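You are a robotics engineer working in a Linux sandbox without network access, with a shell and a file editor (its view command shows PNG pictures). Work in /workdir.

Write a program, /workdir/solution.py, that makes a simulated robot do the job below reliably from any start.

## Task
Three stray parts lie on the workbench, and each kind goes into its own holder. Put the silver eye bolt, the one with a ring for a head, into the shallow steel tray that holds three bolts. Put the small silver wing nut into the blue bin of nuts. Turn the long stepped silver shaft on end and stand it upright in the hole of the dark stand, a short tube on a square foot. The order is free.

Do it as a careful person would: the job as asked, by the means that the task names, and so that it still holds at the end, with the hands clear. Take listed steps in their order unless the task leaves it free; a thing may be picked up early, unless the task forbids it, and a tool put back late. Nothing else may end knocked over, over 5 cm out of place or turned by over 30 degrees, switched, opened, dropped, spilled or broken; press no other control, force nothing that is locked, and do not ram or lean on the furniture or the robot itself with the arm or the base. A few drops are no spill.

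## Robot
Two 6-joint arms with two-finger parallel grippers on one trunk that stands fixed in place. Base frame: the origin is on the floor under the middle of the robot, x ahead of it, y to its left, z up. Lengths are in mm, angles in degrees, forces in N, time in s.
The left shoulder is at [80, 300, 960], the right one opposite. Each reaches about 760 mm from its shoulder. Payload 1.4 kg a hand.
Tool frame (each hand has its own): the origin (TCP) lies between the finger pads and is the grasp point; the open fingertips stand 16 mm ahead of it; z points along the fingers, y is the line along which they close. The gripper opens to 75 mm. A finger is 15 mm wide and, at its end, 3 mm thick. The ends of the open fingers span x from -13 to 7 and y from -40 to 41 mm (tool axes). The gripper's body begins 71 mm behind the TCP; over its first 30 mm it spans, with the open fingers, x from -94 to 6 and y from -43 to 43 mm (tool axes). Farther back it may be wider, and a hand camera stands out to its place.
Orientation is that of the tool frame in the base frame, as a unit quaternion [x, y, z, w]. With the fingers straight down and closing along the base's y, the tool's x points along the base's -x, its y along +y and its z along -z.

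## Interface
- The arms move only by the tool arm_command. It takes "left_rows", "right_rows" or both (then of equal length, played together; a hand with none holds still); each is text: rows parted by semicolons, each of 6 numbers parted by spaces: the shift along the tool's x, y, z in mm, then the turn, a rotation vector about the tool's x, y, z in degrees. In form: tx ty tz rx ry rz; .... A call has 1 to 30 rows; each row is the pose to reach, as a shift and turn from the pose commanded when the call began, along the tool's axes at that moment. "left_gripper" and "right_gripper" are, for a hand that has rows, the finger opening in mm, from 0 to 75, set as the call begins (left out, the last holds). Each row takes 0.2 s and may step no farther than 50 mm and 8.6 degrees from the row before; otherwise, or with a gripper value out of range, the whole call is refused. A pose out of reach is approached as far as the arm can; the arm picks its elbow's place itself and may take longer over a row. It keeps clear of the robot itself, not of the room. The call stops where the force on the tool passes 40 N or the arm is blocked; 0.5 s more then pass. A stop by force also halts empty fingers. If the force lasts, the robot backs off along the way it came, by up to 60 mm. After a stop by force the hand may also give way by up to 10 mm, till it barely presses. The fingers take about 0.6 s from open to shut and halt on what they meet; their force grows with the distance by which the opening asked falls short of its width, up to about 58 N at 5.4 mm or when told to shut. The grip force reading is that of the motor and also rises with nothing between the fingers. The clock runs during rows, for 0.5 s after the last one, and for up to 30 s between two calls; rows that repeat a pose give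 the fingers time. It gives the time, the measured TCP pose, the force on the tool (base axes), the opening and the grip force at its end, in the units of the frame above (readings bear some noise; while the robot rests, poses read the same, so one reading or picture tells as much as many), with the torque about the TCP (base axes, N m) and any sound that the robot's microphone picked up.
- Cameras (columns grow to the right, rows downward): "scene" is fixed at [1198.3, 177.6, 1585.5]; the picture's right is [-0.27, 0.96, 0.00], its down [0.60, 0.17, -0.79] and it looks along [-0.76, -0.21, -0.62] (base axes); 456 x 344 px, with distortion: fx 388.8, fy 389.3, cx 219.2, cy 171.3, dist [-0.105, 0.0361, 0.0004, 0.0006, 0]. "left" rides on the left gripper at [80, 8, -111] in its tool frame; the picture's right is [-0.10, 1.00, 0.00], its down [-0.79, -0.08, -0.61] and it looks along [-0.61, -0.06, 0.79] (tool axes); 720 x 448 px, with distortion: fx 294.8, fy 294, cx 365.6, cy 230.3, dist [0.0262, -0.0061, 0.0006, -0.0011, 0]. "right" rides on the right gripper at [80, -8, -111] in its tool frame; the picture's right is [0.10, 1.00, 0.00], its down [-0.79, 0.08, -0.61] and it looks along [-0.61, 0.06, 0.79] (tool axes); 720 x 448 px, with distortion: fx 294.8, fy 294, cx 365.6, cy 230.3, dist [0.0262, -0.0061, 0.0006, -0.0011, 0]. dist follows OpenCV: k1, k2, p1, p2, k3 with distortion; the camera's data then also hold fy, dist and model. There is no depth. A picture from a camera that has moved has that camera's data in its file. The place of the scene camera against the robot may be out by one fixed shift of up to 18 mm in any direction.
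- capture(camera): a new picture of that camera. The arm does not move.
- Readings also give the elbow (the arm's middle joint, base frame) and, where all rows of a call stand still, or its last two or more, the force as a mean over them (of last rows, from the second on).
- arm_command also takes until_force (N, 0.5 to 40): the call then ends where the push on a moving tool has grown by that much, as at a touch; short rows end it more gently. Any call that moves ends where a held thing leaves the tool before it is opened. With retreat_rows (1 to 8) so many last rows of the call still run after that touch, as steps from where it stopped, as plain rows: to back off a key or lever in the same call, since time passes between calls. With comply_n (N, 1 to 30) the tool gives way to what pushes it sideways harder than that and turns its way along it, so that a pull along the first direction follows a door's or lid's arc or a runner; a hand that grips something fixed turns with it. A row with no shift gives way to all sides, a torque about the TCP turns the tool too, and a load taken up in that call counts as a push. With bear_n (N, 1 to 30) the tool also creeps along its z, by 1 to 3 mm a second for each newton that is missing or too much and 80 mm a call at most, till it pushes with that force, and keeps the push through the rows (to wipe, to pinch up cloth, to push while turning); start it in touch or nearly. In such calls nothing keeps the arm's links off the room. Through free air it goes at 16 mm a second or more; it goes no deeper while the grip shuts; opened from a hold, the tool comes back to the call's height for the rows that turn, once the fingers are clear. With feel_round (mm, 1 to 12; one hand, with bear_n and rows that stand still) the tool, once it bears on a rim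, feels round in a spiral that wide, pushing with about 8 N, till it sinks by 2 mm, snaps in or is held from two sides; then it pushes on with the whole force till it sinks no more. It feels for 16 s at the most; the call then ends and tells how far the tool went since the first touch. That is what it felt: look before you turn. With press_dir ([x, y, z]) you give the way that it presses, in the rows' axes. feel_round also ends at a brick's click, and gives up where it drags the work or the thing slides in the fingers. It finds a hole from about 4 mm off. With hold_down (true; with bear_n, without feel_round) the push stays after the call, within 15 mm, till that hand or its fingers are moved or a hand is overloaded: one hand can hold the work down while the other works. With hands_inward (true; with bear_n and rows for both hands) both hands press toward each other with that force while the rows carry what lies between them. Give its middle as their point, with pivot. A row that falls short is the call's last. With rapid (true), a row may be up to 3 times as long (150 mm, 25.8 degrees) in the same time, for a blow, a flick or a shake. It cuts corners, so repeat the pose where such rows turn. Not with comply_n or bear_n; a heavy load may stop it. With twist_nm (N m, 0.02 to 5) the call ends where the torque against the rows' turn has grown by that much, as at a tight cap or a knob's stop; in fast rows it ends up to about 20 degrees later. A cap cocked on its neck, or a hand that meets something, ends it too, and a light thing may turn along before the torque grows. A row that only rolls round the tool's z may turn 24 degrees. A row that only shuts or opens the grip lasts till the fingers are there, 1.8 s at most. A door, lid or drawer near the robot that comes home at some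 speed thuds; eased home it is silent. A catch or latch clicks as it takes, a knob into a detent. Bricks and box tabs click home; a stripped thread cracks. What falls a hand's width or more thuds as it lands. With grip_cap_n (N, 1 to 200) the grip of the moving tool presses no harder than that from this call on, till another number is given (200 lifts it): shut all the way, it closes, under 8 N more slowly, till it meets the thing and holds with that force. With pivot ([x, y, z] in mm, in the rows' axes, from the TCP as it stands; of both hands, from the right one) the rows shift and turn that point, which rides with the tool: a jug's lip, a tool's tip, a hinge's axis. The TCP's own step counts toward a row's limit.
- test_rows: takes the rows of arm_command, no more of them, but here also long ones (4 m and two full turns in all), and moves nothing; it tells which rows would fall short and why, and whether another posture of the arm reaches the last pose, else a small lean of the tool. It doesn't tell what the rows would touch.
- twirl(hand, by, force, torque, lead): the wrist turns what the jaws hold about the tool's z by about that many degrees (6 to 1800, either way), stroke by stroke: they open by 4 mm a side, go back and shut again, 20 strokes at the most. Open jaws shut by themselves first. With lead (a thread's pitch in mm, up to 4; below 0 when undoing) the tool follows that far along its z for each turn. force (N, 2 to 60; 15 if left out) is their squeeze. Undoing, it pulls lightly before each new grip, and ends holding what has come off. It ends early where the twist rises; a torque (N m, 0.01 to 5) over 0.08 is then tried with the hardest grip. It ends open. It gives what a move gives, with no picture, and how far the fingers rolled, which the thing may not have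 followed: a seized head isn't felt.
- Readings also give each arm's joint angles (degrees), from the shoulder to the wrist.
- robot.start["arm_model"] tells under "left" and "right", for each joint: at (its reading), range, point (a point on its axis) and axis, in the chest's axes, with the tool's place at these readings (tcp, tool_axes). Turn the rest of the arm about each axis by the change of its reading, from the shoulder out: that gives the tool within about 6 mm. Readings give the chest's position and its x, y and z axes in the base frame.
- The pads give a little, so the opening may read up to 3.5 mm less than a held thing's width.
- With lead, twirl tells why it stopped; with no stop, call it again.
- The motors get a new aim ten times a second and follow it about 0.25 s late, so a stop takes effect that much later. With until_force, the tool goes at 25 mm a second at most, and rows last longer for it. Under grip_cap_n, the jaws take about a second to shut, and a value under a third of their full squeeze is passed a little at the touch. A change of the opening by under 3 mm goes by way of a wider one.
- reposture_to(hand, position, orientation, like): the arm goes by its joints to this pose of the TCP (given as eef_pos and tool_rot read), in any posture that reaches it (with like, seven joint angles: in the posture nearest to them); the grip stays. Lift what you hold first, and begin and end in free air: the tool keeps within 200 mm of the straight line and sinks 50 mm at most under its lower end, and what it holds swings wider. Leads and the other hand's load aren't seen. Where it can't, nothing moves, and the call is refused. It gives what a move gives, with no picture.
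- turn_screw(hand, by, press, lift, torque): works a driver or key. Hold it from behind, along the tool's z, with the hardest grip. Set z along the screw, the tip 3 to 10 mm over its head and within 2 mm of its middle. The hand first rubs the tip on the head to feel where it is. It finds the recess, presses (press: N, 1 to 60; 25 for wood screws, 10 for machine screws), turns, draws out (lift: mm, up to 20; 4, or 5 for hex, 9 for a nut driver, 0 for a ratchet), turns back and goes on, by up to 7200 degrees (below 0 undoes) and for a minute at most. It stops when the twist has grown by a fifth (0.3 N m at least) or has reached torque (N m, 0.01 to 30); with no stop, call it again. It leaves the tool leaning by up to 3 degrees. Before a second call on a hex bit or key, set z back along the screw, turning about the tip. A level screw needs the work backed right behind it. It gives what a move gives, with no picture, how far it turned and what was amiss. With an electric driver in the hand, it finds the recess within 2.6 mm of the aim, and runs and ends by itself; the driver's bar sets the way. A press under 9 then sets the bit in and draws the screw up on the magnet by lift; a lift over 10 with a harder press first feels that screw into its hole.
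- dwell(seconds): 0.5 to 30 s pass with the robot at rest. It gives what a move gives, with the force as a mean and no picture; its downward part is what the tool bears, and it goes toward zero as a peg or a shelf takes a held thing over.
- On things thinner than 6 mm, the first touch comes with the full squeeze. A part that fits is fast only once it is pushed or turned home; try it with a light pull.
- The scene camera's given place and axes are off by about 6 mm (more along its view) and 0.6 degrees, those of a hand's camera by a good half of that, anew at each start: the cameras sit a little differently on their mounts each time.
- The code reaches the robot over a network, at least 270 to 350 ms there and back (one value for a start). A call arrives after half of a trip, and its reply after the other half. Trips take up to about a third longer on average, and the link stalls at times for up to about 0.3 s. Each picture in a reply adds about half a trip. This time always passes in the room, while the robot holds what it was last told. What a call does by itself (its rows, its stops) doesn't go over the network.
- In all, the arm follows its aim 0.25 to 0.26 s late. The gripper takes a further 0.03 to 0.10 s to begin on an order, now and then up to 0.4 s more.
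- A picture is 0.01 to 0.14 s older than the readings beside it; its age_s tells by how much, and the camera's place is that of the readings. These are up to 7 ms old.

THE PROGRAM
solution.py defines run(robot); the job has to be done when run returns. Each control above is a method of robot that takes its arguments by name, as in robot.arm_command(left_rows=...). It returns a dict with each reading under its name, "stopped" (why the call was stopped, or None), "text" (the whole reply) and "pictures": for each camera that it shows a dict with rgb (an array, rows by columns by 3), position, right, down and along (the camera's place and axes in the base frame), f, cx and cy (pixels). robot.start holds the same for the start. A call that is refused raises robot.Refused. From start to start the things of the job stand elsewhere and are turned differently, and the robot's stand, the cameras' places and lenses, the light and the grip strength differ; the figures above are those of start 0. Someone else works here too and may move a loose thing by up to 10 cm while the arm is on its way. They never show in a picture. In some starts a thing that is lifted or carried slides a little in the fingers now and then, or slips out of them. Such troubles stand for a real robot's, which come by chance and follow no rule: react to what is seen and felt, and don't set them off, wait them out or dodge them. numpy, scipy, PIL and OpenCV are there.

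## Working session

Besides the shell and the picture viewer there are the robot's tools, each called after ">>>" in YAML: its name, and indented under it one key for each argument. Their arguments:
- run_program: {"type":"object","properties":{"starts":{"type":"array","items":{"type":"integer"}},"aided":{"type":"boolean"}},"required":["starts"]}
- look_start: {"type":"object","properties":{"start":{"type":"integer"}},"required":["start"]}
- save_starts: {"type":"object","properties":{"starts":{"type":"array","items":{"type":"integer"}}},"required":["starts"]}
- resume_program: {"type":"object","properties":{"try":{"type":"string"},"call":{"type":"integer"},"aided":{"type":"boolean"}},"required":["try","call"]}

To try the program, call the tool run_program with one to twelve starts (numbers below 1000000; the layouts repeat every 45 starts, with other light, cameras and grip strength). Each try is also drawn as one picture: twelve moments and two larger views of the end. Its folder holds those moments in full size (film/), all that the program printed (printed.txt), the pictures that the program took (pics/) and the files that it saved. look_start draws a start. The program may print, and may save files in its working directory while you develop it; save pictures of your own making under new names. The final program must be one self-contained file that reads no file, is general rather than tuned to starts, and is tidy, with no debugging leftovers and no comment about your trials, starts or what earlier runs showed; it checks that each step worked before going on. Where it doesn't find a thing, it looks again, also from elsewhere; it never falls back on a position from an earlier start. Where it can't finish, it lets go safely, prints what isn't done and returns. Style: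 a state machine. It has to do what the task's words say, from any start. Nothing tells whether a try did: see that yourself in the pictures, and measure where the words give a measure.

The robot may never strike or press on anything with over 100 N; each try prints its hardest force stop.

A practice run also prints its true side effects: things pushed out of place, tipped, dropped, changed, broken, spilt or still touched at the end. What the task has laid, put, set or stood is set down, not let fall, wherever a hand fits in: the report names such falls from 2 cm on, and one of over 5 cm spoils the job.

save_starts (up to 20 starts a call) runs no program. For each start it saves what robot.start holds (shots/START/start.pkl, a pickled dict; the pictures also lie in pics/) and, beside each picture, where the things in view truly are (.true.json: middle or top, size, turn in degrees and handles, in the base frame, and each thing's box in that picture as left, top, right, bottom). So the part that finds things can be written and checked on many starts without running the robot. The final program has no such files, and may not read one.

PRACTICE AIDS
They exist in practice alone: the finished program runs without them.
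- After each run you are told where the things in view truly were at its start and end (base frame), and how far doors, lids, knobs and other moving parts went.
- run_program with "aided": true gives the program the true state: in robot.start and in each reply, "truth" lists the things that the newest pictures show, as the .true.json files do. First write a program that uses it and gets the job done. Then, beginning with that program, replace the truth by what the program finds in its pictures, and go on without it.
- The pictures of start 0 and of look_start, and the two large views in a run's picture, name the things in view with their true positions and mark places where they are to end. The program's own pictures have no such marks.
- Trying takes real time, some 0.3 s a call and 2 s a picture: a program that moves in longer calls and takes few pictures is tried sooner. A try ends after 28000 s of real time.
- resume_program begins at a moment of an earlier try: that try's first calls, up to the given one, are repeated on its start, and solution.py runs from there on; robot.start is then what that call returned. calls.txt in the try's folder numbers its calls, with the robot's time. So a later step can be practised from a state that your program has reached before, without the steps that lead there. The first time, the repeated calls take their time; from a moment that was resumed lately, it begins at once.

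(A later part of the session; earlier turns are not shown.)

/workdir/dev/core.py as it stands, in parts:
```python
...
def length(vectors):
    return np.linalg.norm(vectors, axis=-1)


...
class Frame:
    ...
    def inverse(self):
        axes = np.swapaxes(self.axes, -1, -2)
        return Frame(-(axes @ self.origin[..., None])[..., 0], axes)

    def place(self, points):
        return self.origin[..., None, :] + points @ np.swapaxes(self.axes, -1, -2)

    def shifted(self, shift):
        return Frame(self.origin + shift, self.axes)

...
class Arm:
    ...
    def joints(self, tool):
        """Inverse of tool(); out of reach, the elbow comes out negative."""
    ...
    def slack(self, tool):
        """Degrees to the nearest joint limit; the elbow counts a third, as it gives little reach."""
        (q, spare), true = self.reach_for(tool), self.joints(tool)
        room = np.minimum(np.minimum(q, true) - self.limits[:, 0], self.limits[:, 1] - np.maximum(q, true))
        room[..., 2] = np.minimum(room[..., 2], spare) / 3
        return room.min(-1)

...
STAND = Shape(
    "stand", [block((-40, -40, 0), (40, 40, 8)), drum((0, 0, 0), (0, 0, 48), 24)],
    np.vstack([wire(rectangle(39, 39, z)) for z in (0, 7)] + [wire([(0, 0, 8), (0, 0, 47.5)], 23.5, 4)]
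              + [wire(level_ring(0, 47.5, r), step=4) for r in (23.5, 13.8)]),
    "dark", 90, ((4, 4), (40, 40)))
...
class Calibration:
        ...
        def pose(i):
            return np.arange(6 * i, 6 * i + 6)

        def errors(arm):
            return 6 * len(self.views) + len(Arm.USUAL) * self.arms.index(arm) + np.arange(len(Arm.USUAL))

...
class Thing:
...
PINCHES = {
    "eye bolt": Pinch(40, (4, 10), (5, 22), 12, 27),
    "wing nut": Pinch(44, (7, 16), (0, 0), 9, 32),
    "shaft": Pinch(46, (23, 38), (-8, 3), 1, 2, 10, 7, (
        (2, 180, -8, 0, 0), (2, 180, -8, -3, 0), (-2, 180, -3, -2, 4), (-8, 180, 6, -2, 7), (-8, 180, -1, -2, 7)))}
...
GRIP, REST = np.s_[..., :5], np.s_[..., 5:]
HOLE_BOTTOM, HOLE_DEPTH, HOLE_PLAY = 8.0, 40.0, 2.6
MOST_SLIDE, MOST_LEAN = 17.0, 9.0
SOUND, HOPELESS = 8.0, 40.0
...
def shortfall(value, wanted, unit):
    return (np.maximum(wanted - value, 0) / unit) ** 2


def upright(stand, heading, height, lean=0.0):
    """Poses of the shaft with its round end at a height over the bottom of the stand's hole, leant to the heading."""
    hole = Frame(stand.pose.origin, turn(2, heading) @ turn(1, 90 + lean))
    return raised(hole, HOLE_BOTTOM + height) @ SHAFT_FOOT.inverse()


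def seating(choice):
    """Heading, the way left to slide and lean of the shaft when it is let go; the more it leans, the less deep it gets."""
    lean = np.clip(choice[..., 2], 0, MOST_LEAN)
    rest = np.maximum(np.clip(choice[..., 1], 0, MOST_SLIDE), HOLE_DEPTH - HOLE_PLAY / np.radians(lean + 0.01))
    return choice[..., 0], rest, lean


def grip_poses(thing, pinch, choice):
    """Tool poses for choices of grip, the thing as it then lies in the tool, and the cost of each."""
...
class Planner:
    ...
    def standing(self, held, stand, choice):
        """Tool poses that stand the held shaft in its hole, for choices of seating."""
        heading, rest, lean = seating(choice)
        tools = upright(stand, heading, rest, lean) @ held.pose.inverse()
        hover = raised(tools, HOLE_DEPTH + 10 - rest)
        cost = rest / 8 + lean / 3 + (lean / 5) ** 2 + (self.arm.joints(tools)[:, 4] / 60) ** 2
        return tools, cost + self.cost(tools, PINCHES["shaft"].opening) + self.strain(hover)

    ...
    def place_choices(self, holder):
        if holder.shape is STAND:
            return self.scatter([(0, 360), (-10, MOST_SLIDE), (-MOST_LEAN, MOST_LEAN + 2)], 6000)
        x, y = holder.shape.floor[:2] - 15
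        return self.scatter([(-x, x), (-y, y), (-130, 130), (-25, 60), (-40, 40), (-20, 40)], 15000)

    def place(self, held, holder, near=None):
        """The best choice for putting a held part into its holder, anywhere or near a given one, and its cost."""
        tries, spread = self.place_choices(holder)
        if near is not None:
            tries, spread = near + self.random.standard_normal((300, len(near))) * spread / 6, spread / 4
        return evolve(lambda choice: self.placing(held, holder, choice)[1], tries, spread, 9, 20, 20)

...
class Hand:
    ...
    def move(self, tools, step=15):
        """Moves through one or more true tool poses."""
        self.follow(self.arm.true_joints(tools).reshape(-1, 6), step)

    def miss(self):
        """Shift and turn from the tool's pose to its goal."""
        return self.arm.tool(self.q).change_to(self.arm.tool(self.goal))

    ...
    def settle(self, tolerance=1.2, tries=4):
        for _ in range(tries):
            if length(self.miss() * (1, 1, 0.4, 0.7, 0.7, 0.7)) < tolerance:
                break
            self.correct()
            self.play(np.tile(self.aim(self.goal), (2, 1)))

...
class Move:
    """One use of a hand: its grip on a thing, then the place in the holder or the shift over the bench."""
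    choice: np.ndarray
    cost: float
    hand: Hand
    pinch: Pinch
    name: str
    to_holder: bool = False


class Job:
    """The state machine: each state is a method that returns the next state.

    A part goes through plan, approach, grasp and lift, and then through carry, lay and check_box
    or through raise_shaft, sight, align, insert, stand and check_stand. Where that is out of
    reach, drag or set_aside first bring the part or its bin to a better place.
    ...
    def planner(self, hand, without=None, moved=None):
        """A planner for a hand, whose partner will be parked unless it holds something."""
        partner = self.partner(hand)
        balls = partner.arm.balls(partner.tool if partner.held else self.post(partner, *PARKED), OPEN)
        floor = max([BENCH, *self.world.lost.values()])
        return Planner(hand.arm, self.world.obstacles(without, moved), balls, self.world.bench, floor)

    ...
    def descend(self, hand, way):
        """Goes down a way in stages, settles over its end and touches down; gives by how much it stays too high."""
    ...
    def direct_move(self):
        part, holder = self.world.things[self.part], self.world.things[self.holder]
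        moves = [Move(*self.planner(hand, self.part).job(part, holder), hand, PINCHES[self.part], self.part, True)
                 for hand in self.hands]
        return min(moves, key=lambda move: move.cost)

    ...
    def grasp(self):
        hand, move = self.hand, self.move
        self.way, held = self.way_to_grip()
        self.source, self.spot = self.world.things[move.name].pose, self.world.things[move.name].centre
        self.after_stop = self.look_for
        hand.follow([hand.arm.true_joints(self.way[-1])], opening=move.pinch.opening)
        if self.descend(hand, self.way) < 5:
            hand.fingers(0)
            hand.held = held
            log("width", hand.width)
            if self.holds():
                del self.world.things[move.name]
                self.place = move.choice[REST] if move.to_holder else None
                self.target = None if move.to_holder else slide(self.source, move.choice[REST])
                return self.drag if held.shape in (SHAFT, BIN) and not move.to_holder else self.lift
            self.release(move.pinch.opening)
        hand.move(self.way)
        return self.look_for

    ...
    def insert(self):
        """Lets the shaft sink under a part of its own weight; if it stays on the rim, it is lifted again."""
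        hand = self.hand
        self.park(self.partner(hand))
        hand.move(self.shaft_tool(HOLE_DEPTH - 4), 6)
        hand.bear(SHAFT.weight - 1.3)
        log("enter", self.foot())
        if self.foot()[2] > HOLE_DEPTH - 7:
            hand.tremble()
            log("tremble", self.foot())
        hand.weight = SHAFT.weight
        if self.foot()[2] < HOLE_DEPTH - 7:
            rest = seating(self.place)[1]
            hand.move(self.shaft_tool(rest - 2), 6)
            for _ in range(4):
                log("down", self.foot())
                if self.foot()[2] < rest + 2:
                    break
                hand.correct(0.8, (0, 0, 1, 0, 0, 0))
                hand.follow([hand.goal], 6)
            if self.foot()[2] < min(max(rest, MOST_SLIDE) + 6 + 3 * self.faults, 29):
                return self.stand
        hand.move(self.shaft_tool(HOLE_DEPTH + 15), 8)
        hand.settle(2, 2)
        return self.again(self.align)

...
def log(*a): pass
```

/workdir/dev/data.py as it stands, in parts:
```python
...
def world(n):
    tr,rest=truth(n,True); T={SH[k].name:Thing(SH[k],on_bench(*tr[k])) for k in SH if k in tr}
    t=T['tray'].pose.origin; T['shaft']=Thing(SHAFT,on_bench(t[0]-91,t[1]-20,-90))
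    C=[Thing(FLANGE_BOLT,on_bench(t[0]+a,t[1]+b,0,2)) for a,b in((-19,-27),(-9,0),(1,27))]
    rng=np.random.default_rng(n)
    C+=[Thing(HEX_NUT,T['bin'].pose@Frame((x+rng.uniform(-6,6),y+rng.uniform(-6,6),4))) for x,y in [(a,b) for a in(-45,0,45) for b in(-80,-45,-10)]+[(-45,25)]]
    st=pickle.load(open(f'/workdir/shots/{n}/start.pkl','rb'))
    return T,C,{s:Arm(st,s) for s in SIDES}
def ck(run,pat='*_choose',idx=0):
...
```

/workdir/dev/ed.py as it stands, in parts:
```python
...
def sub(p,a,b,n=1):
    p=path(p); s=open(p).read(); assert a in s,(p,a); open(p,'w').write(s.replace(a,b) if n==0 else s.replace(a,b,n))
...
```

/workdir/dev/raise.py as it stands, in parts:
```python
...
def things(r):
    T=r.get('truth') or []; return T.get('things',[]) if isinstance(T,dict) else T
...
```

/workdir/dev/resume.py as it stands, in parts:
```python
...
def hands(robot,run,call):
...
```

```bash
cd /workdir && cat src/40_things.py | sed -n 1,400p | grep -n "def fit_held" ; sed -n '/^def fit_upright/,/^def list_nothing/p' src/40_things.py | head -70; cat src/65_world.py
```

```text
137:def fit_held(held, tool, views):
def fit_upright(shaft, views):
    """Fits the upright shaft, which can turn between the pads but hardly lean across them."""
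    return fit(shaft, views, (), (0, 1, 2), leant, (5, 5, 5, 2, 0.5))


def fit_held(held, tool, views):
    """The best match for the upright shaft, which may have turned between the pads and slid along its axis."""
    def slip(pose, change):
        x, z, angle = np.moveaxis(change, -1, 0)
        return tool @ Frame(np.stack([x, 0 * x, z], -1), turn(1, angle)) @ tool.inverse() @ pose

    starts = [Thing(SHAFT, slip(tool @ held.pose, np.array([0, 0, angle]))) for angle in range(-40, 41, 10)]
    found = sorted((fit(shaft, views, (), (0, 1), slip, (4, 8, 6)) for shaft in starts), key=lambda shaft: -shaft.match)
    found = [fit_upright(Thing(SHAFT, shaft.pose @ Frame((along, 0, 0))), views)
             for shaft in found[:2] for along in range(-27, 46, 9)]
    log("held", *[f"{shaft.match:.2f}/{(shaft.centre - held.at(tool).centre)[2]:.0f}" for shaft in found])
    return max(found, key=lambda shaft: shaft.match - length(shaft.centre - held.at(tool).centre) / 1000)


def anchored(view, thing):
    """A copy of a view whose camera is moved so that it sees a thing exactly at its known place."""
    view = copy.copy(view)
    view.camera = thing.pose @ fit(thing, [view], (), (1, 2)).pose.inverse() @ view.camera
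    return view


def candidates(shape, views, others, area, count=16):
    """Places where no view sees wood through a thing but some do around it, each with its score."""
    step = 3.0 if shape.reach > 60 else 2.0
    reach = np.arange(-int(shape.reach / step) - 5, int(shape.reach / step) + 6) * step
    yaws = np.arange(0, shape.period, np.clip(600 / shape.reach, 6, 20))
    points = bench_grid(area, step)
    score = np.zeros((len(yaws),) + points.shape[:2], np.float32)
    for level, section in shape.levels:
        points[..., 2] = BENCH + level
        strange, colour = (np.array([view.sample(materials(view)[name], points) for view in views])
                           for name in ("strange", shape.colour))
        solid = (strange.sum(0, np.float32) / 255 / np.maximum((strange > 0).sum(0, np.float32), 1)) ** 2
        free = np.ones_like(solid)
        for other in others:
            free *= other.beside(points) > 3
        body, around = solid * colour.max(0) / 255 * free, solid * free
        for sheet, yaw in zip(score, yaws):
            x, y = np.meshgrid(reach, reach, indexing="ij")
            gap = shape.distance(np.stack([x, y, np.full_like(x, section)], -1) @ turn(2, yaw))
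            inside, band = gap <= 0, (gap > 2) & (gap < 9)
            sheet += cv2.filter2D(body, -1, inside / inside.sum(), borderType=cv2.BORDER_CONSTANT)
            sheet -= cv2.filter2D(around, -1, band / band.sum())
    found = []
    for _ in range(count):
        k, i, j = np.unravel_index(score.argmax(), score.shape)
        if score[k, i, j] < 0.15 * len(shape.levels):
            break
        found.append((Thing(shape, on_bench(*points[i, j, :2], yaws[k])), score[k, i, j] / len(shape.levels)))
        alike = abs((yaws - yaws[k] + shape.period / 2) % shape.period - shape.period / 2) < 25
        near = int(max(8, shape.reach / 5) / step)
        score[alike, max(i - near, 0):i + near + 1, max(j - near, 0):j + near + 1] = 0
    return found


def find(shapes, views, others, area, bench=None):
    """The best match for a thing in an area, seen twice, clear of the others and on the bench if that is known; or None."""
    def ranked(found):
        found = [(thing, score) for thing, score in found
                 if len(thing.views) > 1 and all(np.mean(other.beside(thing.balls[0]) < 0) < 0.15 for other in others)
                 and (bench is None or bench.margin(thing.centre[None, None]) > -5)]
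        return sorted(found, key=lambda pair: -pair[0].match - 0.3 * pair[1])

    found = ranked((fit(thing, views, (), (0, 1)), score)
                   for shape in shapes for thing, score in candidates(shape, views, others, area))
# ---------------------------------------------------------------- what is where

SHAPES = {"bin": [BIN], "stand": [STAND], "tray": [TRAY], "shaft": [SHAFT], "eye bolt": [BOLT], "wing nut": [NUT, TOPPLED_NUT]}
NEARBY = 220


def apart(first, second):
    """How far two fits of a thing differ, in mm; a turn counts by what it shifts halfway to the thing's end."""
    turned = abs((first.pose.yaw - second.pose.yaw + 45) % 90 - 45)
    return length(first.centre - second.centre) + 0.5 * first.shape.reach * np.radians(turned)


class World:
    """Takes the pictures and keeps track of the things in them."""

    def __init__(self, robot, hands):
        self.robot, self.hands = robot, hands
        picture = robot.start["pictures"]["scene"]
        scene = View(picture, camera_frame(picture), robot_balls=[hand.balls for hand in hands])
        self.calibration = Calibration([hand.arm for hand in hands], scene)
        self.things, self.inside = {}, {"tray": [], "bin": []}
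        self.lost, self.found_in = {}, {}
        self.views, self.bench = [], None

    def look(self, hand=None, calibrate=True):
        """A new picture from a hand or else from the scene camera."""
        name = hand.side if hand else "scene"
        picture = self.robot.capture(camera=name)["pictures"][name]
        balls = [each.balls for each in self.hands]
        if hand:
            view = View(picture, hand.tool @ hand.arm.seat(), hand.arm, hand.q, balls)
            if calibrate:
                self.calibration.add(view, hand.width > OPEN - 1)
        else:
            view = View(picture, self.calibration.scene.camera, robot_balls=balls)
        self.views.append(view)
        for old in self.views:
            if not old.tied:
                old.camera = old.arm.true_tool(old.q) @ old.arm.seat() if old.arm else self.calibration.scene.camera
        return view

    def keep(self, name, thing):
        """Notes a thing's place, and the scene camera's last picture to compare later ones with."""
        self.things[name] = thing
        self.found_in[name] = [view for view in self.views if view.arm is None][-1]
        self.lost.pop(name, None)

    def lose(self, name):
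        """Forgets a thing's place, but not how high it reaches."""
        middles, radii = self.things.pop(name, Thing(SHAPES[name][0], on_bench(0, 0, 0))).balls
        self.lost[name] = (middles[:, 2] + radii).max()

    def others(self, name):
        return [thing for key, thing in self.things.items() if key != name]

    def obstacles(self, without=None, moved=None):
        """All things with what lies in them, one left out by name or one at another place."""
        things = {**self.things, **({moved.shape.name: moved} if moved else {})}
        inside = [thing.at(things[box].pose) for box in self.inside if box in things for thing in self.inside[box]]
        return [thing for name, thing in things.items() if name != without] + inside

    def search(self, name, views, around=None):
        """Looks for a thing in these views, around a place or all over the bench; True if it is found."""
        area = SEARCHED if around is None else np.repeat(around[:2], 2) + (-NEARBY, NEARBY, -NEARBY, NEARBY)
        thing = find(SHAPES[name], views, self.others(name), area, self.bench)
        log("search", name, thing)
        if thing is not None:
            self.keep(name, thing)
        return thing is not None

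    def refit(self, name, *more):
        thing = self.things[name]
        views = sorted({*thing.views, *more}, key=lambda view: length(view.camera.origin - thing.centre))
        self.things[name] = fit(thing, views[:5], self.others(name), (1, 2))

    def confirm(self, name, view):
        """Whether a hand's view shows a thing at its known place; None if it does not show that place."""
        if contour(self.things[name], view, self.others(name))[2] < 0.4:
            return None
        self.refit(name)
        known = self.things[name]
        seen = max((fit(known, [view], self.others(name), stages) for stages in ((0, 1, 2), (1, 2))), key=lambda seen: seen.match)
        log("confirm", name, known, seen, apart(known, seen))
        if seen.match < 0.8 * known.shape.least_match or apart(known, seen) > 6:
            return False
        self.refit(name, view)
        return True

    def unmoved(self, name, view):
        """Whether a view of the scene camera shows a holder just as the one in which it was found; None if it is hidden."""
        before, now = (fit(self.things[name], [each], self.others(name)) for each in (self.found_in[name], view))
        log("unmoved", name, before, now, apart(before, now))
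        return now.match > 0.6 * before.match and apart(before, now) < 8 if before.views and now.views else None

    def in_place(self, name, view):
        """Whether a thing is where it was, going by a hand's view or, for a holder, the scene camera; None if it is hidden."""
        verdict = self.unmoved(name, self.look()) if name in HOLDERS.values() else None
        return self.confirm(name, view) if verdict is None else verdict

    def lies_in(self, name, box, views, spot):
        """Whether the views show a part in a box, apart from what lay there before; away from its spot it must show better."""
        seen = fit(self.things[box], views, self.others(box), (1, 2))
        before = [thing.at(seen.pose) for thing in self.inside[box]]
        found = [thing for shape in SHAPES[name] for thing in scan(shape, seen, views, 5)
                 if all(length(thing.centre - other.centre) > 9 for other in before)]
        log("lies in", spot, *found[:4])
        return any(thing.match > np.interp(length((thing.centre - spot)[:2]), (15, 50), (0.2, 0.27)) for thing in found)

    def list_contents(self, name):
        box = self.things[name]
        self.inside[name] = [thing.at(box.pose.inverse()) for thing in contents(box, box.views)]
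```

```bash
cd /workdir && cat dev/ed.py; cat > dev/config.py <<'E'
def before(G):
    G['MOST_LEAN']=14.0
STOP='choose'
E
dev/py - <<'E'
from data import *
import core
j=ck('022_start17','186_put_back',0)
h=j.hands[0]
print(h.held.pose.origin, h.held.centre, h.arm.base)
for ml in (9,11,12,13,14,16):
    core.MOST_LEAN=ml
    c,cost=j.planner(h).place(h.held,j.world.things['stand']); print(ml,c,cost,core.seating(c))
E
```

```text
import glob
def path(p): return glob.glob(f'/workdir/src/{p}*.py')[0] if p[0].isdigit() else p
def sub(p,a,b,n=1):
    p=path(p); s=open(p).read(); assert a in s,(p,a); open(p,'w').write(s.replace(a,b) if n==0 else s.replace(a,b,n))
def between(p,a,b,new):
    p=path(p); s=open(p).read(); i=s.index(a); j=s.index(b,i) if b else len(s); open(p,'w').write(s[:i]+new+s[j:])
[12.   0.9 14. ] [14.1 -1.1 -1.9] [ 60.2 300.  960. ]
9 [169.3   7.1  10.1] 182.13870660623297 (array(169.3), np.float64(23.466256744282568), np.float64(9.0))
11 [169.2  14.1  13.5] 162.0789417487424 (array(169.2), np.float64(26.46966151371353), np.float64(11.0))
12 [169.1  11.3  14. ] 148.52102601531936 (array(169.1), np.float64(27.596250896418482), np.float64(12.0))
13 [169.1  10.   14.5] 28.018346887283784 (array(169.1), np.float64(28.54965205733943), np.float64(13.0))
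14 [169.   -1.2  14.5] 24.852599584178634 (array(169.), np.float64(29.366950268806992), np.float64(14.0))
16 [168.9   6.2  15.1] 23.45799999557452 (array(168.9), np.float64(30.110231080087743), np.float64(15.052943122369308))
```

```bash
cd /workdir && dev/py - <<'E'
from ed import *
sub('70','6 + 3 * self.faults, 29):','6 + 3 * self.faults, max(29, rest + 2)):')
E
dev/rs 022_start17 180
```

```text
/workdir/runs/022_start17/ck/180_sight.pkl
```

>>> resume_program:
  try: "022_start17"
  call: 180
  aided: true

```text
start 17: the program ran to its end; ended at 676 s after 114 calls; force stops 0; side effects: none; picture: runs/026_start17/film.png
truly, at the start (base frame, mm): eye bolt middle [557.0, 63.0, 864.0], turned 44.0 degrees; bolt tray middle [620.0, 250.0, 874.0], turned 0.0 degrees; wing nut middle [526.0, -29.0, 870.0], turned -30.0 degrees; parts bin middle [696.0, -117.0, 922.0], turned 178.0 degrees; layshaft middle [529.0, 230.0, 876.0], turned -94.0 degrees; shaft stand middle [778.0, 63.0, 884.0], turned -92.0 degrees; flange bolt middle [601.0, 223.0, 872.0], turned 0.0 degrees; flange bolt middle [611.0, 250.0, 872.0], turned 0.0 degrees; flange bolt middle [621.0, 277.0, 872.0], turned 0.0 degrees; nut middle [657.0, -125.0, 868.0], turned 2.0 degrees; nut middle [660.0, -82.0, 868.0], turned -67.0 degrees; nut middle [691.0, -121.0, 868.0], turned -21.0 degrees; nut middle [692.0, -93.0, 868.0], turned -90.0 degrees; nut middle [738.0, -160.0, 868.0], turned 25.0 degrees; nut middle [738.0, -130.0, 868.0], turned -44.0 degrees; synchro ring middle [785.0, 330.0, 864.0], turned -90.0 degrees
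truly, at the end (base frame, mm): eye bolt middle [667.0, 248.0, 868.0], turned 59.0 degrees; bolt tray middle [620.0, 250.0, 874.0], turned 0.0 degrees; parts bin middle [666.0, -128.0, 922.0], turned 159.0 degrees; layshaft middle [777.0, 63.0, 963.0], turned -20.0 degrees; shaft stand middle [778.0, 63.0, 884.0], turned -92.0 degrees; flange bolt middle [601.0, 228.0, 871.0], turned -4.0 degrees; flange bolt middle [611.0, 255.0, 871.0], turned -4.0 degrees; flange bolt middle [621.0, 282.0, 871.0], turned -4.0 degrees; nut middle [654.0, -60.0, 868.0], turned -155.0 degrees; idler gear middle [790.0, 230.0, 874.0], turned -90.0 degrees; nut middle [644.0, -84.0, 868.0], turned -86.0 degrees; nut middle [734.0, -86.0, 868.0], turned 159.0 degrees; nut middle [627.0, -123.0, 868.0], turned -17.0 degrees; nut middle [717.0, -111.0, 868.0], turned -132.0 degrees; nut middle [660.0, -130.0, 868.0], turned -40.0 degrees; synchro ring middle [785.0, 330.0, 864.0], turned -90.0 degrees
truly, parts that move: ball bearing inner race turns from 0 (shut) to 360 (open) degrees: -0 at the start, -0 to -0 on the way, -0 at the end
```

```bash
cd /workdir; grep -Ev 'route|held|unmoved|confirm|arm_c r|capture' runs/026_start17/calls.log | sed 's/cpu [0-9.]* //; s/repos l n 1 {} //' | cut -c1-150 | tail -60; ls runs/026_start17/pics | tr '\n' ' '
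```

```text
#226 t 563.6 pos [783.3, 69.7, 981.1] F [16.0, -5.2, -8.7] w 32.1 50.2 |shaft 756 68 1000 y-17 t13
#227 t 564.6 pos [785.1, 72.4, 980.2] F [-1.8, 1.0, -6.5] w 32.1 50.0
#228 t 565.6 pos [783.9, 71.1, 980.5] F [2.2, 0.7, -7.5] w 32.1 49.7
> tremble [-2.3 -0.1 40.7]
#229 t 566.7 pos [784.4, 71.5, 980.4] F [-0.6, 0.6, -7.9] w 32.1 49.7
#230 t 567.8 pos [784.5, 71.2, 981.2] F [1.5, -0.5, -9.3] w 32.1 50.2
#231 t 568.8 pos [784.3, 70.7, 981.2] F [6.9, -2.5, -7.7] w 32.1 50.1 |shaft 756 68 1001 y-17 t13
#232 t 569.8 pos [784.5, 71.3, 983.8] F [2.3, -0.6, -11.1] w 32.1 49.8 |shaft 755 68 1003 y-17 t13
#233 t 570.9 pos [783.9, 71.2, 988.9] F [1.5, -0.5, -10.7] w 32.1 50.0 |shaft 755 68 1008 y-17 t13
#234 t 572.0 pos [785.0, 71.8, 988.9] F [0.0, -0.1, -9.5] w 32.1 49.7
#235 t 573.0 pos [784.9, 71.1, 990.3] F [-0.7, -0.1, -10.6] w 32.1 49.7 |shaft 755 68 1009 y-17 t13
> STATE align shaft
#236 t 574.0 pos [784.9, 71.0, 992.5] F [-0.2, 0.2, -9.5] w 32.1 50.1 |shaft 755 68 1012 y-17 t13
#237 t 575.1 pos [784.3, 71.4, 995.9] F [1.4, -0.1, -8.3] w 32.1 50.0 |shaft 755 69 1016 y-17 t14
#238 t 576.3 pos [785.1, 71.5, 998.7] F [-9.4, 3.2, -6.3] w 32.1 50.0 |shaft 755 69 1019 y-17 t15
#239 t 577.4 pos [784.2, 70.2, 1003.8] F [8.4, -2.2, -7.9] w 32.1 50.1 |shaft 755 69 1024 y-17 t16
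#240 t 578.4 pos [784.8, 71.5, 994.7] F [-3.4, 0.7, -4.9] w 32.1 50.2 |shaft 755 69 1016 y-17 t16
#241 t 579.4 pos [784.8, 70.9, 989.8] F [-4.2, 1.8, -4.9] w 32.1 49.7 |shaft 755 69 1011 y-17 t15
> over [-0.   0.2 -2.6  0.3  1.1 -0.1] 0.27 [ 1.1  3.3 -3.2  0.3 -0.1  0.1]
> foot [ 2.6  3.2 47.9]
#248 t 594.9 pos [784.0, 69.9, 987.5] F [0.1, 0.5, -6.4] w 32.0 49.8
#249 t 596.0 pos [784.7, 68.4, 986.5] F [-4.7, 2.0, -7.1] w 32.0 49.9 |shaft 755 68 1007 y-17 t15
#250 t 597.0 pos [784.1, 67.1, 984.1] F [-1.2, 1.4, -8.6] w 32.0 49.8 |shaft 755 66 1004 y-17 t14
#251 t 598.0 pos [783.8, 67.7, 982.1] F [1.7, -0.3, -9.1] w 32.0 50.4 |shaft 755 67 1002 y-17 t14
#252 t 599.2 pos [783.5, 67.8, 981.8] F [2.3, -1.1, -11.1] w 32.0 49.1
#253 t 600.2 pos [784.3, 67.8, 982.6] F [0.3, -0.1, -11.8] w 32.0 50.1 |shaft 755 67 1002 y-17 t13
> over [-0.5 -0.1  7.9 -0.5 -1.  -0.1] 0.29 [-0.7 -1.9  1.  -0.  -0.4  0. ]
> foot [-1.  -1.1 40.6]
#260 t 613.4 pos [784.1, 68.0, 985.2] F [2.6, -0.7, -11.1] w 32.0 49.7 |shaft 755 66 1005 y-17 t13
#261 t 614.4 pos [784.9, 69.4, 983.9] F [-4.7, 0.4, -9.6] w 32.0 49.9 |shaft 755 66 1004 y-17 t13
#262 t 615.5 pos [784.1, 69.8, 989.9] F [4.4, -2.0, -9.3] w 32.0 50.4 |shaft 755 65 1009 y-17 t13
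> over [ 0.3 -0.1 -0.3 -0.2 -0.7 -0.1] 0.30 [-0.3 -2.6  1.5 -0.2  0.3 -0.1]
> foot [-2.1 -2.6 49.3]
#269 t 628.4 pos [783.8, 70.4, 992.2] F [6.1, -2.1, -9.5] w 32.0 50.2
#270 t 629.4 pos [784.2, 71.4, 992.2] F [12.6, -4.6, -8.5] w 32.0 49.5 |shaft 755 67 1011 y-17 t13
#271 t 630.5 pos [784.7, 72.0, 997.1] F [3.1, -1.2, -7.7] w 32.0 50.0 |shaft 755 67 1017 y-17 t15
#272 t 631.6 pos [784.5, 73.1, 999.9] F [5.2, -2.5, -6.3] w 32.0 49.8 |shaft 755 68 1020 y-18 t15
#273 t 632.7 pos [784.6, 72.8, 999.9] F [-0.6, -0.5, -5.1] w 32.0 49.7 |shaft 755 69 1020 y-18 t16
#274 t 633.8 pos [784.6, 73.1, 989.1] F [-3.8, 1.0, -5.2] w 32.0 50.1 |shaft 755 70 1010 y-18 t15
> over [ 0.1 -0.8 -1.1  0.4  0.7  0.1] 0.30 [ 0.   1.9 -1.3 -0.3  0.  -0.1]
> foot [ 0.8  1.5 48.2]
> STATE insert shaft
#282 t 651.8 pos [784.5, 72.8, 983.1] F [-1.3, 1.2, -5.2] w 32.0 49.9 |shaft 755 70 1004 y-18 t15
#283 t 652.8 pos [785.5, 72.0, 974.5] F [-5.3, 1.6, -5.8] w 32.0 50.1 |shaft 756 70 995 y-18 t14
#284 t 653.9 pos [784.5, 70.8, 972.3] F [5.7, -1.0, -6.9] w 32.0 50.2 |shaft 755 69 993 y-18 t14
> enter [-0.   0.3 31.3]
#285 t 654.9 pos [784.5, 70.5, 970.8] F [-9.8, 2.3, -3.8] w 32.0 50.1 |shaft 755 69 992 y-18 t14
#286 t 656.0 pos [784.7, 71.0, 970.6] F [-7.7, 1.6, -5.1] w 32.0 49.8 |shaft 755 69 991 y-18 t15
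#287 t 657.0 pos [785.0, 71.3, 969.3] F [-14.1, 5.1, -3.4] w 32.0 50.0
> down [ 1.   0.5 28.6]
> STATE stand shaft
#288 arm_c l n 5 {'left_gripper': 75.0} t 659.1 pos [778.3, 72.8, 1059.6] F [4.1, -1.6, -2.2] w 74.7 0.0 |shaft 777 63 963 y-20 t0
#289 arm_c l n 2 {} t 660.4 pos [777.3, 72.5, 1061.7] F [7.9, -2.3, 0.2] w 74.7 0.0
#290 arm_c l n 8 {} t 662.8 pos [725.9, 89.2, 1051.2] F [-2.0, 0.3, -1.2] w 74.7 0.0
> STATE check_stand shaft
#291 arm_c l n 24 {'left_gripper': 75.0} t 668.6 pos [382.9, 328.1, 1069.1] F [2.5, -0.4, 1.7] w 74.7 0.0
> peek left [ 630.5  112.7 1080.5] 0.78
#292 arm_c l n 14 {'left_gripper': 75.0} t 673.2 pos [642.5, 119.4, 1064.9] F [-6.1, 1.7, -1.7] w 74.7 0.1
> standing 0.24 [-0.7 -0.1 -0.  -0.   0.4  0. ]
> STATE choose shaft
218_right.json 218_right.png 221_right.json 221_right.png 222_scene.json 222_scene.png 228_right.json 228_right.png 231_right.json 231_right.png 232_scene.json 232_scene.png 240_right.json 240_right.png 243_right.json 243_right.png 244_scene.json 244_scene.png 249_right.json 249_right.png 252_right.json 252_right.png 253_scene.json 253_scene.png 280_right.json 280_right.png 283_right.json 283_right.png 284_scene.json 284_scene.png 292_right.json 292_right.png 295_right.json 295_right.png 296_scene.json 296_scene.png 301_right.json 301_right.png 304_right.json 304_right.png 305_scene.json 305_scene.png 313_right.json 313_right.png 316_right.json 316_right.png 317_scene.json 317_scene.png 330_left.json 330_left.png 331_scene.json 331_scene.png 
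```

```bash
cd /workdir && dev/py - <<'E'
import cv2,numpy as np
a=[cv2.imread(f'runs/026_start17/pics/{n}_right.png') for n in (218,221)]
cv2.imwrite('/tmp/m.png',np.vstack(a))
E
sed -n '/^#126/,/^#137/p' runs/022_start17/calls.log | grep -v route | cut -c1-170
```

```text
#126 capture scene cpu 0.4
> unmoved tray <626.9 254.7 860 y-0 m0.37 v1> <624.0 254.7 860 y-1 m0.38 v1> 3.07
> unmoved bin <666.3 -124.2 860 y158 m0.51 v1> <666.1 -125.4 860 y158 m0.52 v1> 1.75
> unmoved stand <778.0 64.8 860 y-3 m0.40 v1> <777.7 64.8 860 y-3 m0.39 v1> 0.74
> direct left [ -3.  179.9   0.5  -7.1   6.  168.8  -8.   10.9] 25.53
> shift left 19.20 left [ 68.6 180.4 -16.5  -1.2   0.    1.   -4.5  -0. ] 0.99
> STATE approach shaft
#127 arm_c l n 30 {'left_gripper': 75.0} t 408.8 cpu 36.4 pos [483.5, 145.3, 940.6] F [8.3, -3.9, 1.5] w 75.3 0.0
#128 arm_c l n 10 {'left_gripper': 75.0} t 411.7 cpu 0.0 pos [516.4, 164.2, 945.2] F [0.0, 0.1, 2.7] w 75.3 0.1
#129 capture left cpu 0.0
> confirm shaft <518.1 153.3 876 y-86 m0.31 v3> <517.4 154.2 876 y-86 m0.33 v1> 1.16
> STATE grasp shaft
#130 arm_c l n 2 {'left_gripper': 46.0} t 418.4 cpu 9.2 pos [516.0, 164.7, 942.2] F [-0.2, -0.3, 1.0] w 46.0 0.1
#131 arm_c l n 5 {} t 420.2 cpu 0.0 pos [517.4, 164.4, 914.7] F [-0.8, -0.5, 0.7] w 46.0 0.1
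#132 arm_c l n 3 {} t 421.6 cpu 0.0 pos [518.4, 165.1, 894.9] F [-2.3, -0.6, 1.5] w 46.0 0.1
#133 arm_c l n 2 {} t 422.9 cpu 0.0 pos [518.7, 165.8, 893.9] F [2.1, -0.3, 2.1] w 46.0 0.0
> near [ 0.3 -0.1  0.   0.   0.   0.1]
#134 arm_c l n 5 {} t 424.8 cpu 0.0 pos [518.8, 166.8, 875.6] F [-0.3, -1.3, 1.4] w 46.0 0.0
> touch 2 -3.66 [ 1.  -0.9  1.6  0.  -0.1 -0.1]
#135 arm_c l n 5 {'left_gripper': 0.0} t 426.9 cpu 0.0 pos [519.9, 166.4, 875.8] F [-1.9, 0.7, 0.4] w 32.1 49.9 |shaft 516 155 876 y4 t90
> width 32.10
> STATE lift shaft
#136 arm_c l n 3 {} t 428.3 cpu 0.0 pos [520.1, 165.5, 876.1] F [1.6, -0.6, -5.9] w 32.1 49.4
#137 arm_c l n 9 {} t 431.1 cpu 0.1 pos [513.4, 167.6, 921.3] F [-0.9, -0.2, -10.1] w 32.1 49.8 |shaft 510 157 921 y1 t90
```

View /tmp/m.png

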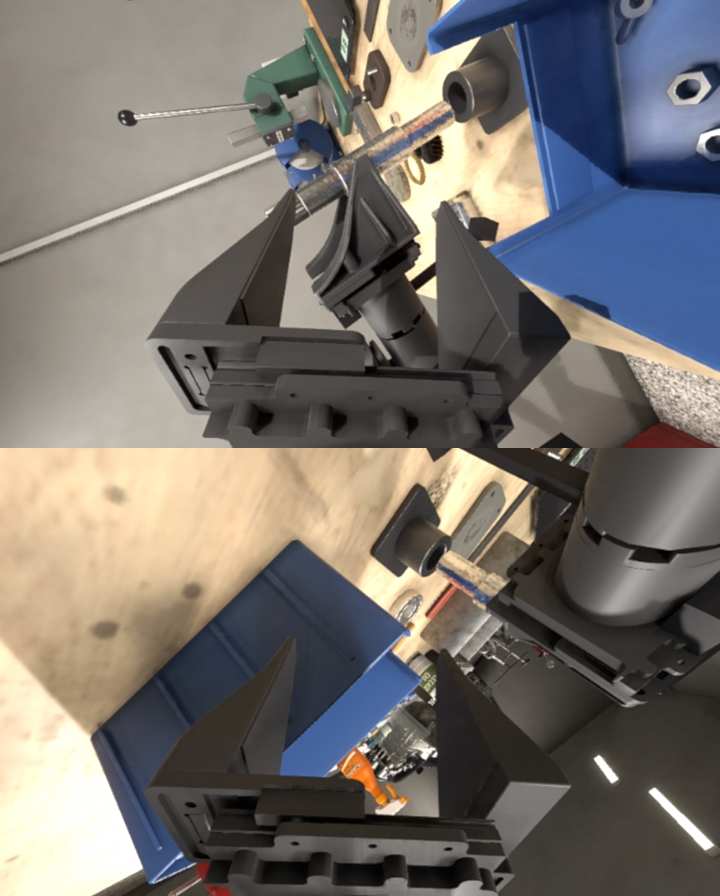

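```bash
cd /workdir && : > dev/config.py && dev/py - <<'E'
from ed import *
sub('50','MOST_SLIDE, MOST_LEAN = 17.0, 9.0','MOST_SLIDE, SAFE_LEAN, MOST_LEAN = 17.0, 9.0, 14.0')
sub('50','''        cost = rest / 8 + lean / 3 + (lean / 5) ** 2 + (self.arm.joints(tools)[:, 4] / 60) ** 2
''','''        cost = rest / 8 + lean / 3 + (lean / 5) ** 2 + shortfall(SAFE_LEAN, lean, 2.2)
        cost += (self.arm.joints(tools)[:, 4] / 60) ** 2
''')
sub('50','(-MOST_LEAN, MOST_LEAN + 2)]','(-SAFE_LEAN, MOST_LEAN + 1)]')
sub('70','''        if self.descend(hand, self.way) < 5:
''','''        if self.descend(hand, self.way) < 5:
            if move.at_full_reach:
                hand.move(self.way[0], 5)
                hand.settle(0.8, 5)
                log("shallow", hand.miss())
''')
sub('70','''    to_holder: bool = False

''','''    to_holder: bool = False

    @property
    def at_full_reach(self):
        """Whether the stand is so far that the shaft must be gripped no deeper than planned."""
        return self.to_holder and self.name == "shaft" and seating(self.choice[REST])[2] > 4

''')
E
dev/rs; dev/py - <<'E'
from data import *
import core,glob
core.log=lambda *a: None
for r in ['022_start17','021_start28','022_start19','022_start11','023_start48']+[p.split('/')[-1] for p in glob.glob('/workdir/runs/*start32')]:
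    try: j=ck(r,'*_plan',-1)
    except Exception as e: print(r,e); continue
    if j.part!='shaft': print(r,j.part); continue
    m=j.direct_move(); print(r,m.hand.side,m.choice,m.cost,m.choice is not None and core.seating(m.choice[5:]))
E
```

```text
022_start17 left [ -3.5 181.2  -2.6  -5.2   6.9 167.   15.1  11.3] 18.96637262206103 (array(167.), np.float64(26.851935813654343), np.float64(11.320111005140914))
021_start28 left [ -1.8 180.5  -3.7 -11.9   4.6 179.    5.3   5.7] 6.877116988669814 (array(179.), np.float64(13.874273676480094), np.float64(5.69200517640359))
022_start19 left [ -1.1 179.6   1.3  -2.    2.7 157.   17.1   2.1] 4.542635328561347 (array(157.), np.float64(17.0), np.float64(2.1308080362976796))
022_start11 wing nut
023_start48 left [ -3.5 180.7   1.1  -7.4   3.2 162.1  11.1  -0.2] 2.8890344858362056 (array(162.1), np.float64(11.06357061139584), np.float64(0.0))
018_start32 left [ -7.6 179.4  -1.1  -5.1   7.1 167.7   0.2  14.7] 263.7183157227905 (array(167.7), np.float64(29.366950268806992), np.float64(14.0))Traceback (most recent call last):
  File "<stdin>", line 8, in <module>
  File "/workdir/dev/core.py", line 1759, in direct_move
    moves = [Move(*self.planner(hand, self.part).job(part, holder), hand, PINCHES[self.part], self.part, True)
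                   ~~~~~~~~~~~~^^^^^^^^^^^^^^^^^
  File "/workdir/dev/core.py", line 1658, in planner
    floor = max([BENCH, *self.world.lost.values()])
                         ^^^^^^^^^^^^^^^
AttributeError: 'World' object has no attribute 'lost'. Did you mean: 'lose'?
```

```bash
cd /workdir && dev/py - <<'E'
from data import *
import core,glob
from core import *
core.log=lambda *a: None
for r in ('018_start32','022_start17'):
  j=ck(r,'*_plan',-1); j.world.lost={}
  st=j.world.things['stand']; sh=j.world.things['shaft']
  for h in j.hands:
    d=(st.centre-h.arm.base)*(1,1,0); print(r,h.side,'dist',length(d),'err',h.arm.errors[:12]); d/=length(d)
    for grip in ((-8,180,0,0,7),(-8,180,5,0,7),(-8,180,10,0,7),(-8,180,-5,0,7)):
        held=grip_poses(sh,PINCHES['shaft'],np.array(grip,float))[1]
        out=[]
        for lean in (0,9,14):
          best=None
          for s in range(-20,140):
            st2=Thing(STAND,st.pose.shifted(-s*d))
            hd=np.arange(130,230,1.0); ch=np.c_[hd,hd*0+17,hd*0+lean]
            heading,rest,ln=seating(ch)
            tools=upright(st2,heading,np.maximum(rest,48),ln)@held.pose.inverse()
            if h.arm.slack(tools).max()>0: best=s;break
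          out.append(best)
        print('   ',grip,'short by',out)
E
```

```text
018_start32 left dist 775.6555558041854 err [-1.  -0.  -0.7 -6.6 -1.9 -0.1  0.8  0.   0.1 -0.8  2.8 -1.3]
    (-8, 180, 0, 0, 7) short by [58, 33, 23]
    (-8, 180, 5, 0, 7) short by [52, 32, 24]
    (-8, 180, 10, 0, 7) short by [49, 33, 29]
    (-8, 180, -5, 0, 7) short by [67, 37, 24]
018_start32 right dist 827.658312492589 err [ 0.3 -0.5 -0.5  3.6  0.5 -2.7  0.7  0.2  0.2  0.6 -2.2  0.7]
    (-8, 180, 0, 0, 7) short by [54, 27, 17]
    (-8, 180, 5, 0, 7) short by [47, 26, 18]
    (-8, 180, 10, 0, 7) short by [43, 27, 22]
    (-8, 180, -5, 0, 7) short by [64, 32, 18]
022_start17 left dist 755.5079397838994 err [-0.3 -0.6 -0.  -6.4 -0.2  1.3  0.6  0.3  0.2  1.8  1.4  0.3]
    (-8, 180, 0, 0, 7) short by [25, 0, -11]
    (-8, 180, 5, 0, 7) short by [19, -2, -9]
    (-8, 180, 10, 0, 7) short by [15, 0, -5]
    (-8, 180, -5, 0, 7) short by [34, 4, -9]
022_start17 right dist 804.9265218086182 err [-0.7 -0.6 -0.3  0.7 -1.5  2.8  0.8  0.3  0.2 -1.2  4.2 -0.8]
    (-8, 180, 0, 0, 7) short by [31, 5, -6]
    (-8, 180, 5, 0, 7) short by [24, 3, -5]
    (-8, 180, 10, 0, 7) short by [20, 4, 0]
    (-8, 180, -5, 0, 7) short by [41, 9, -4]
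```

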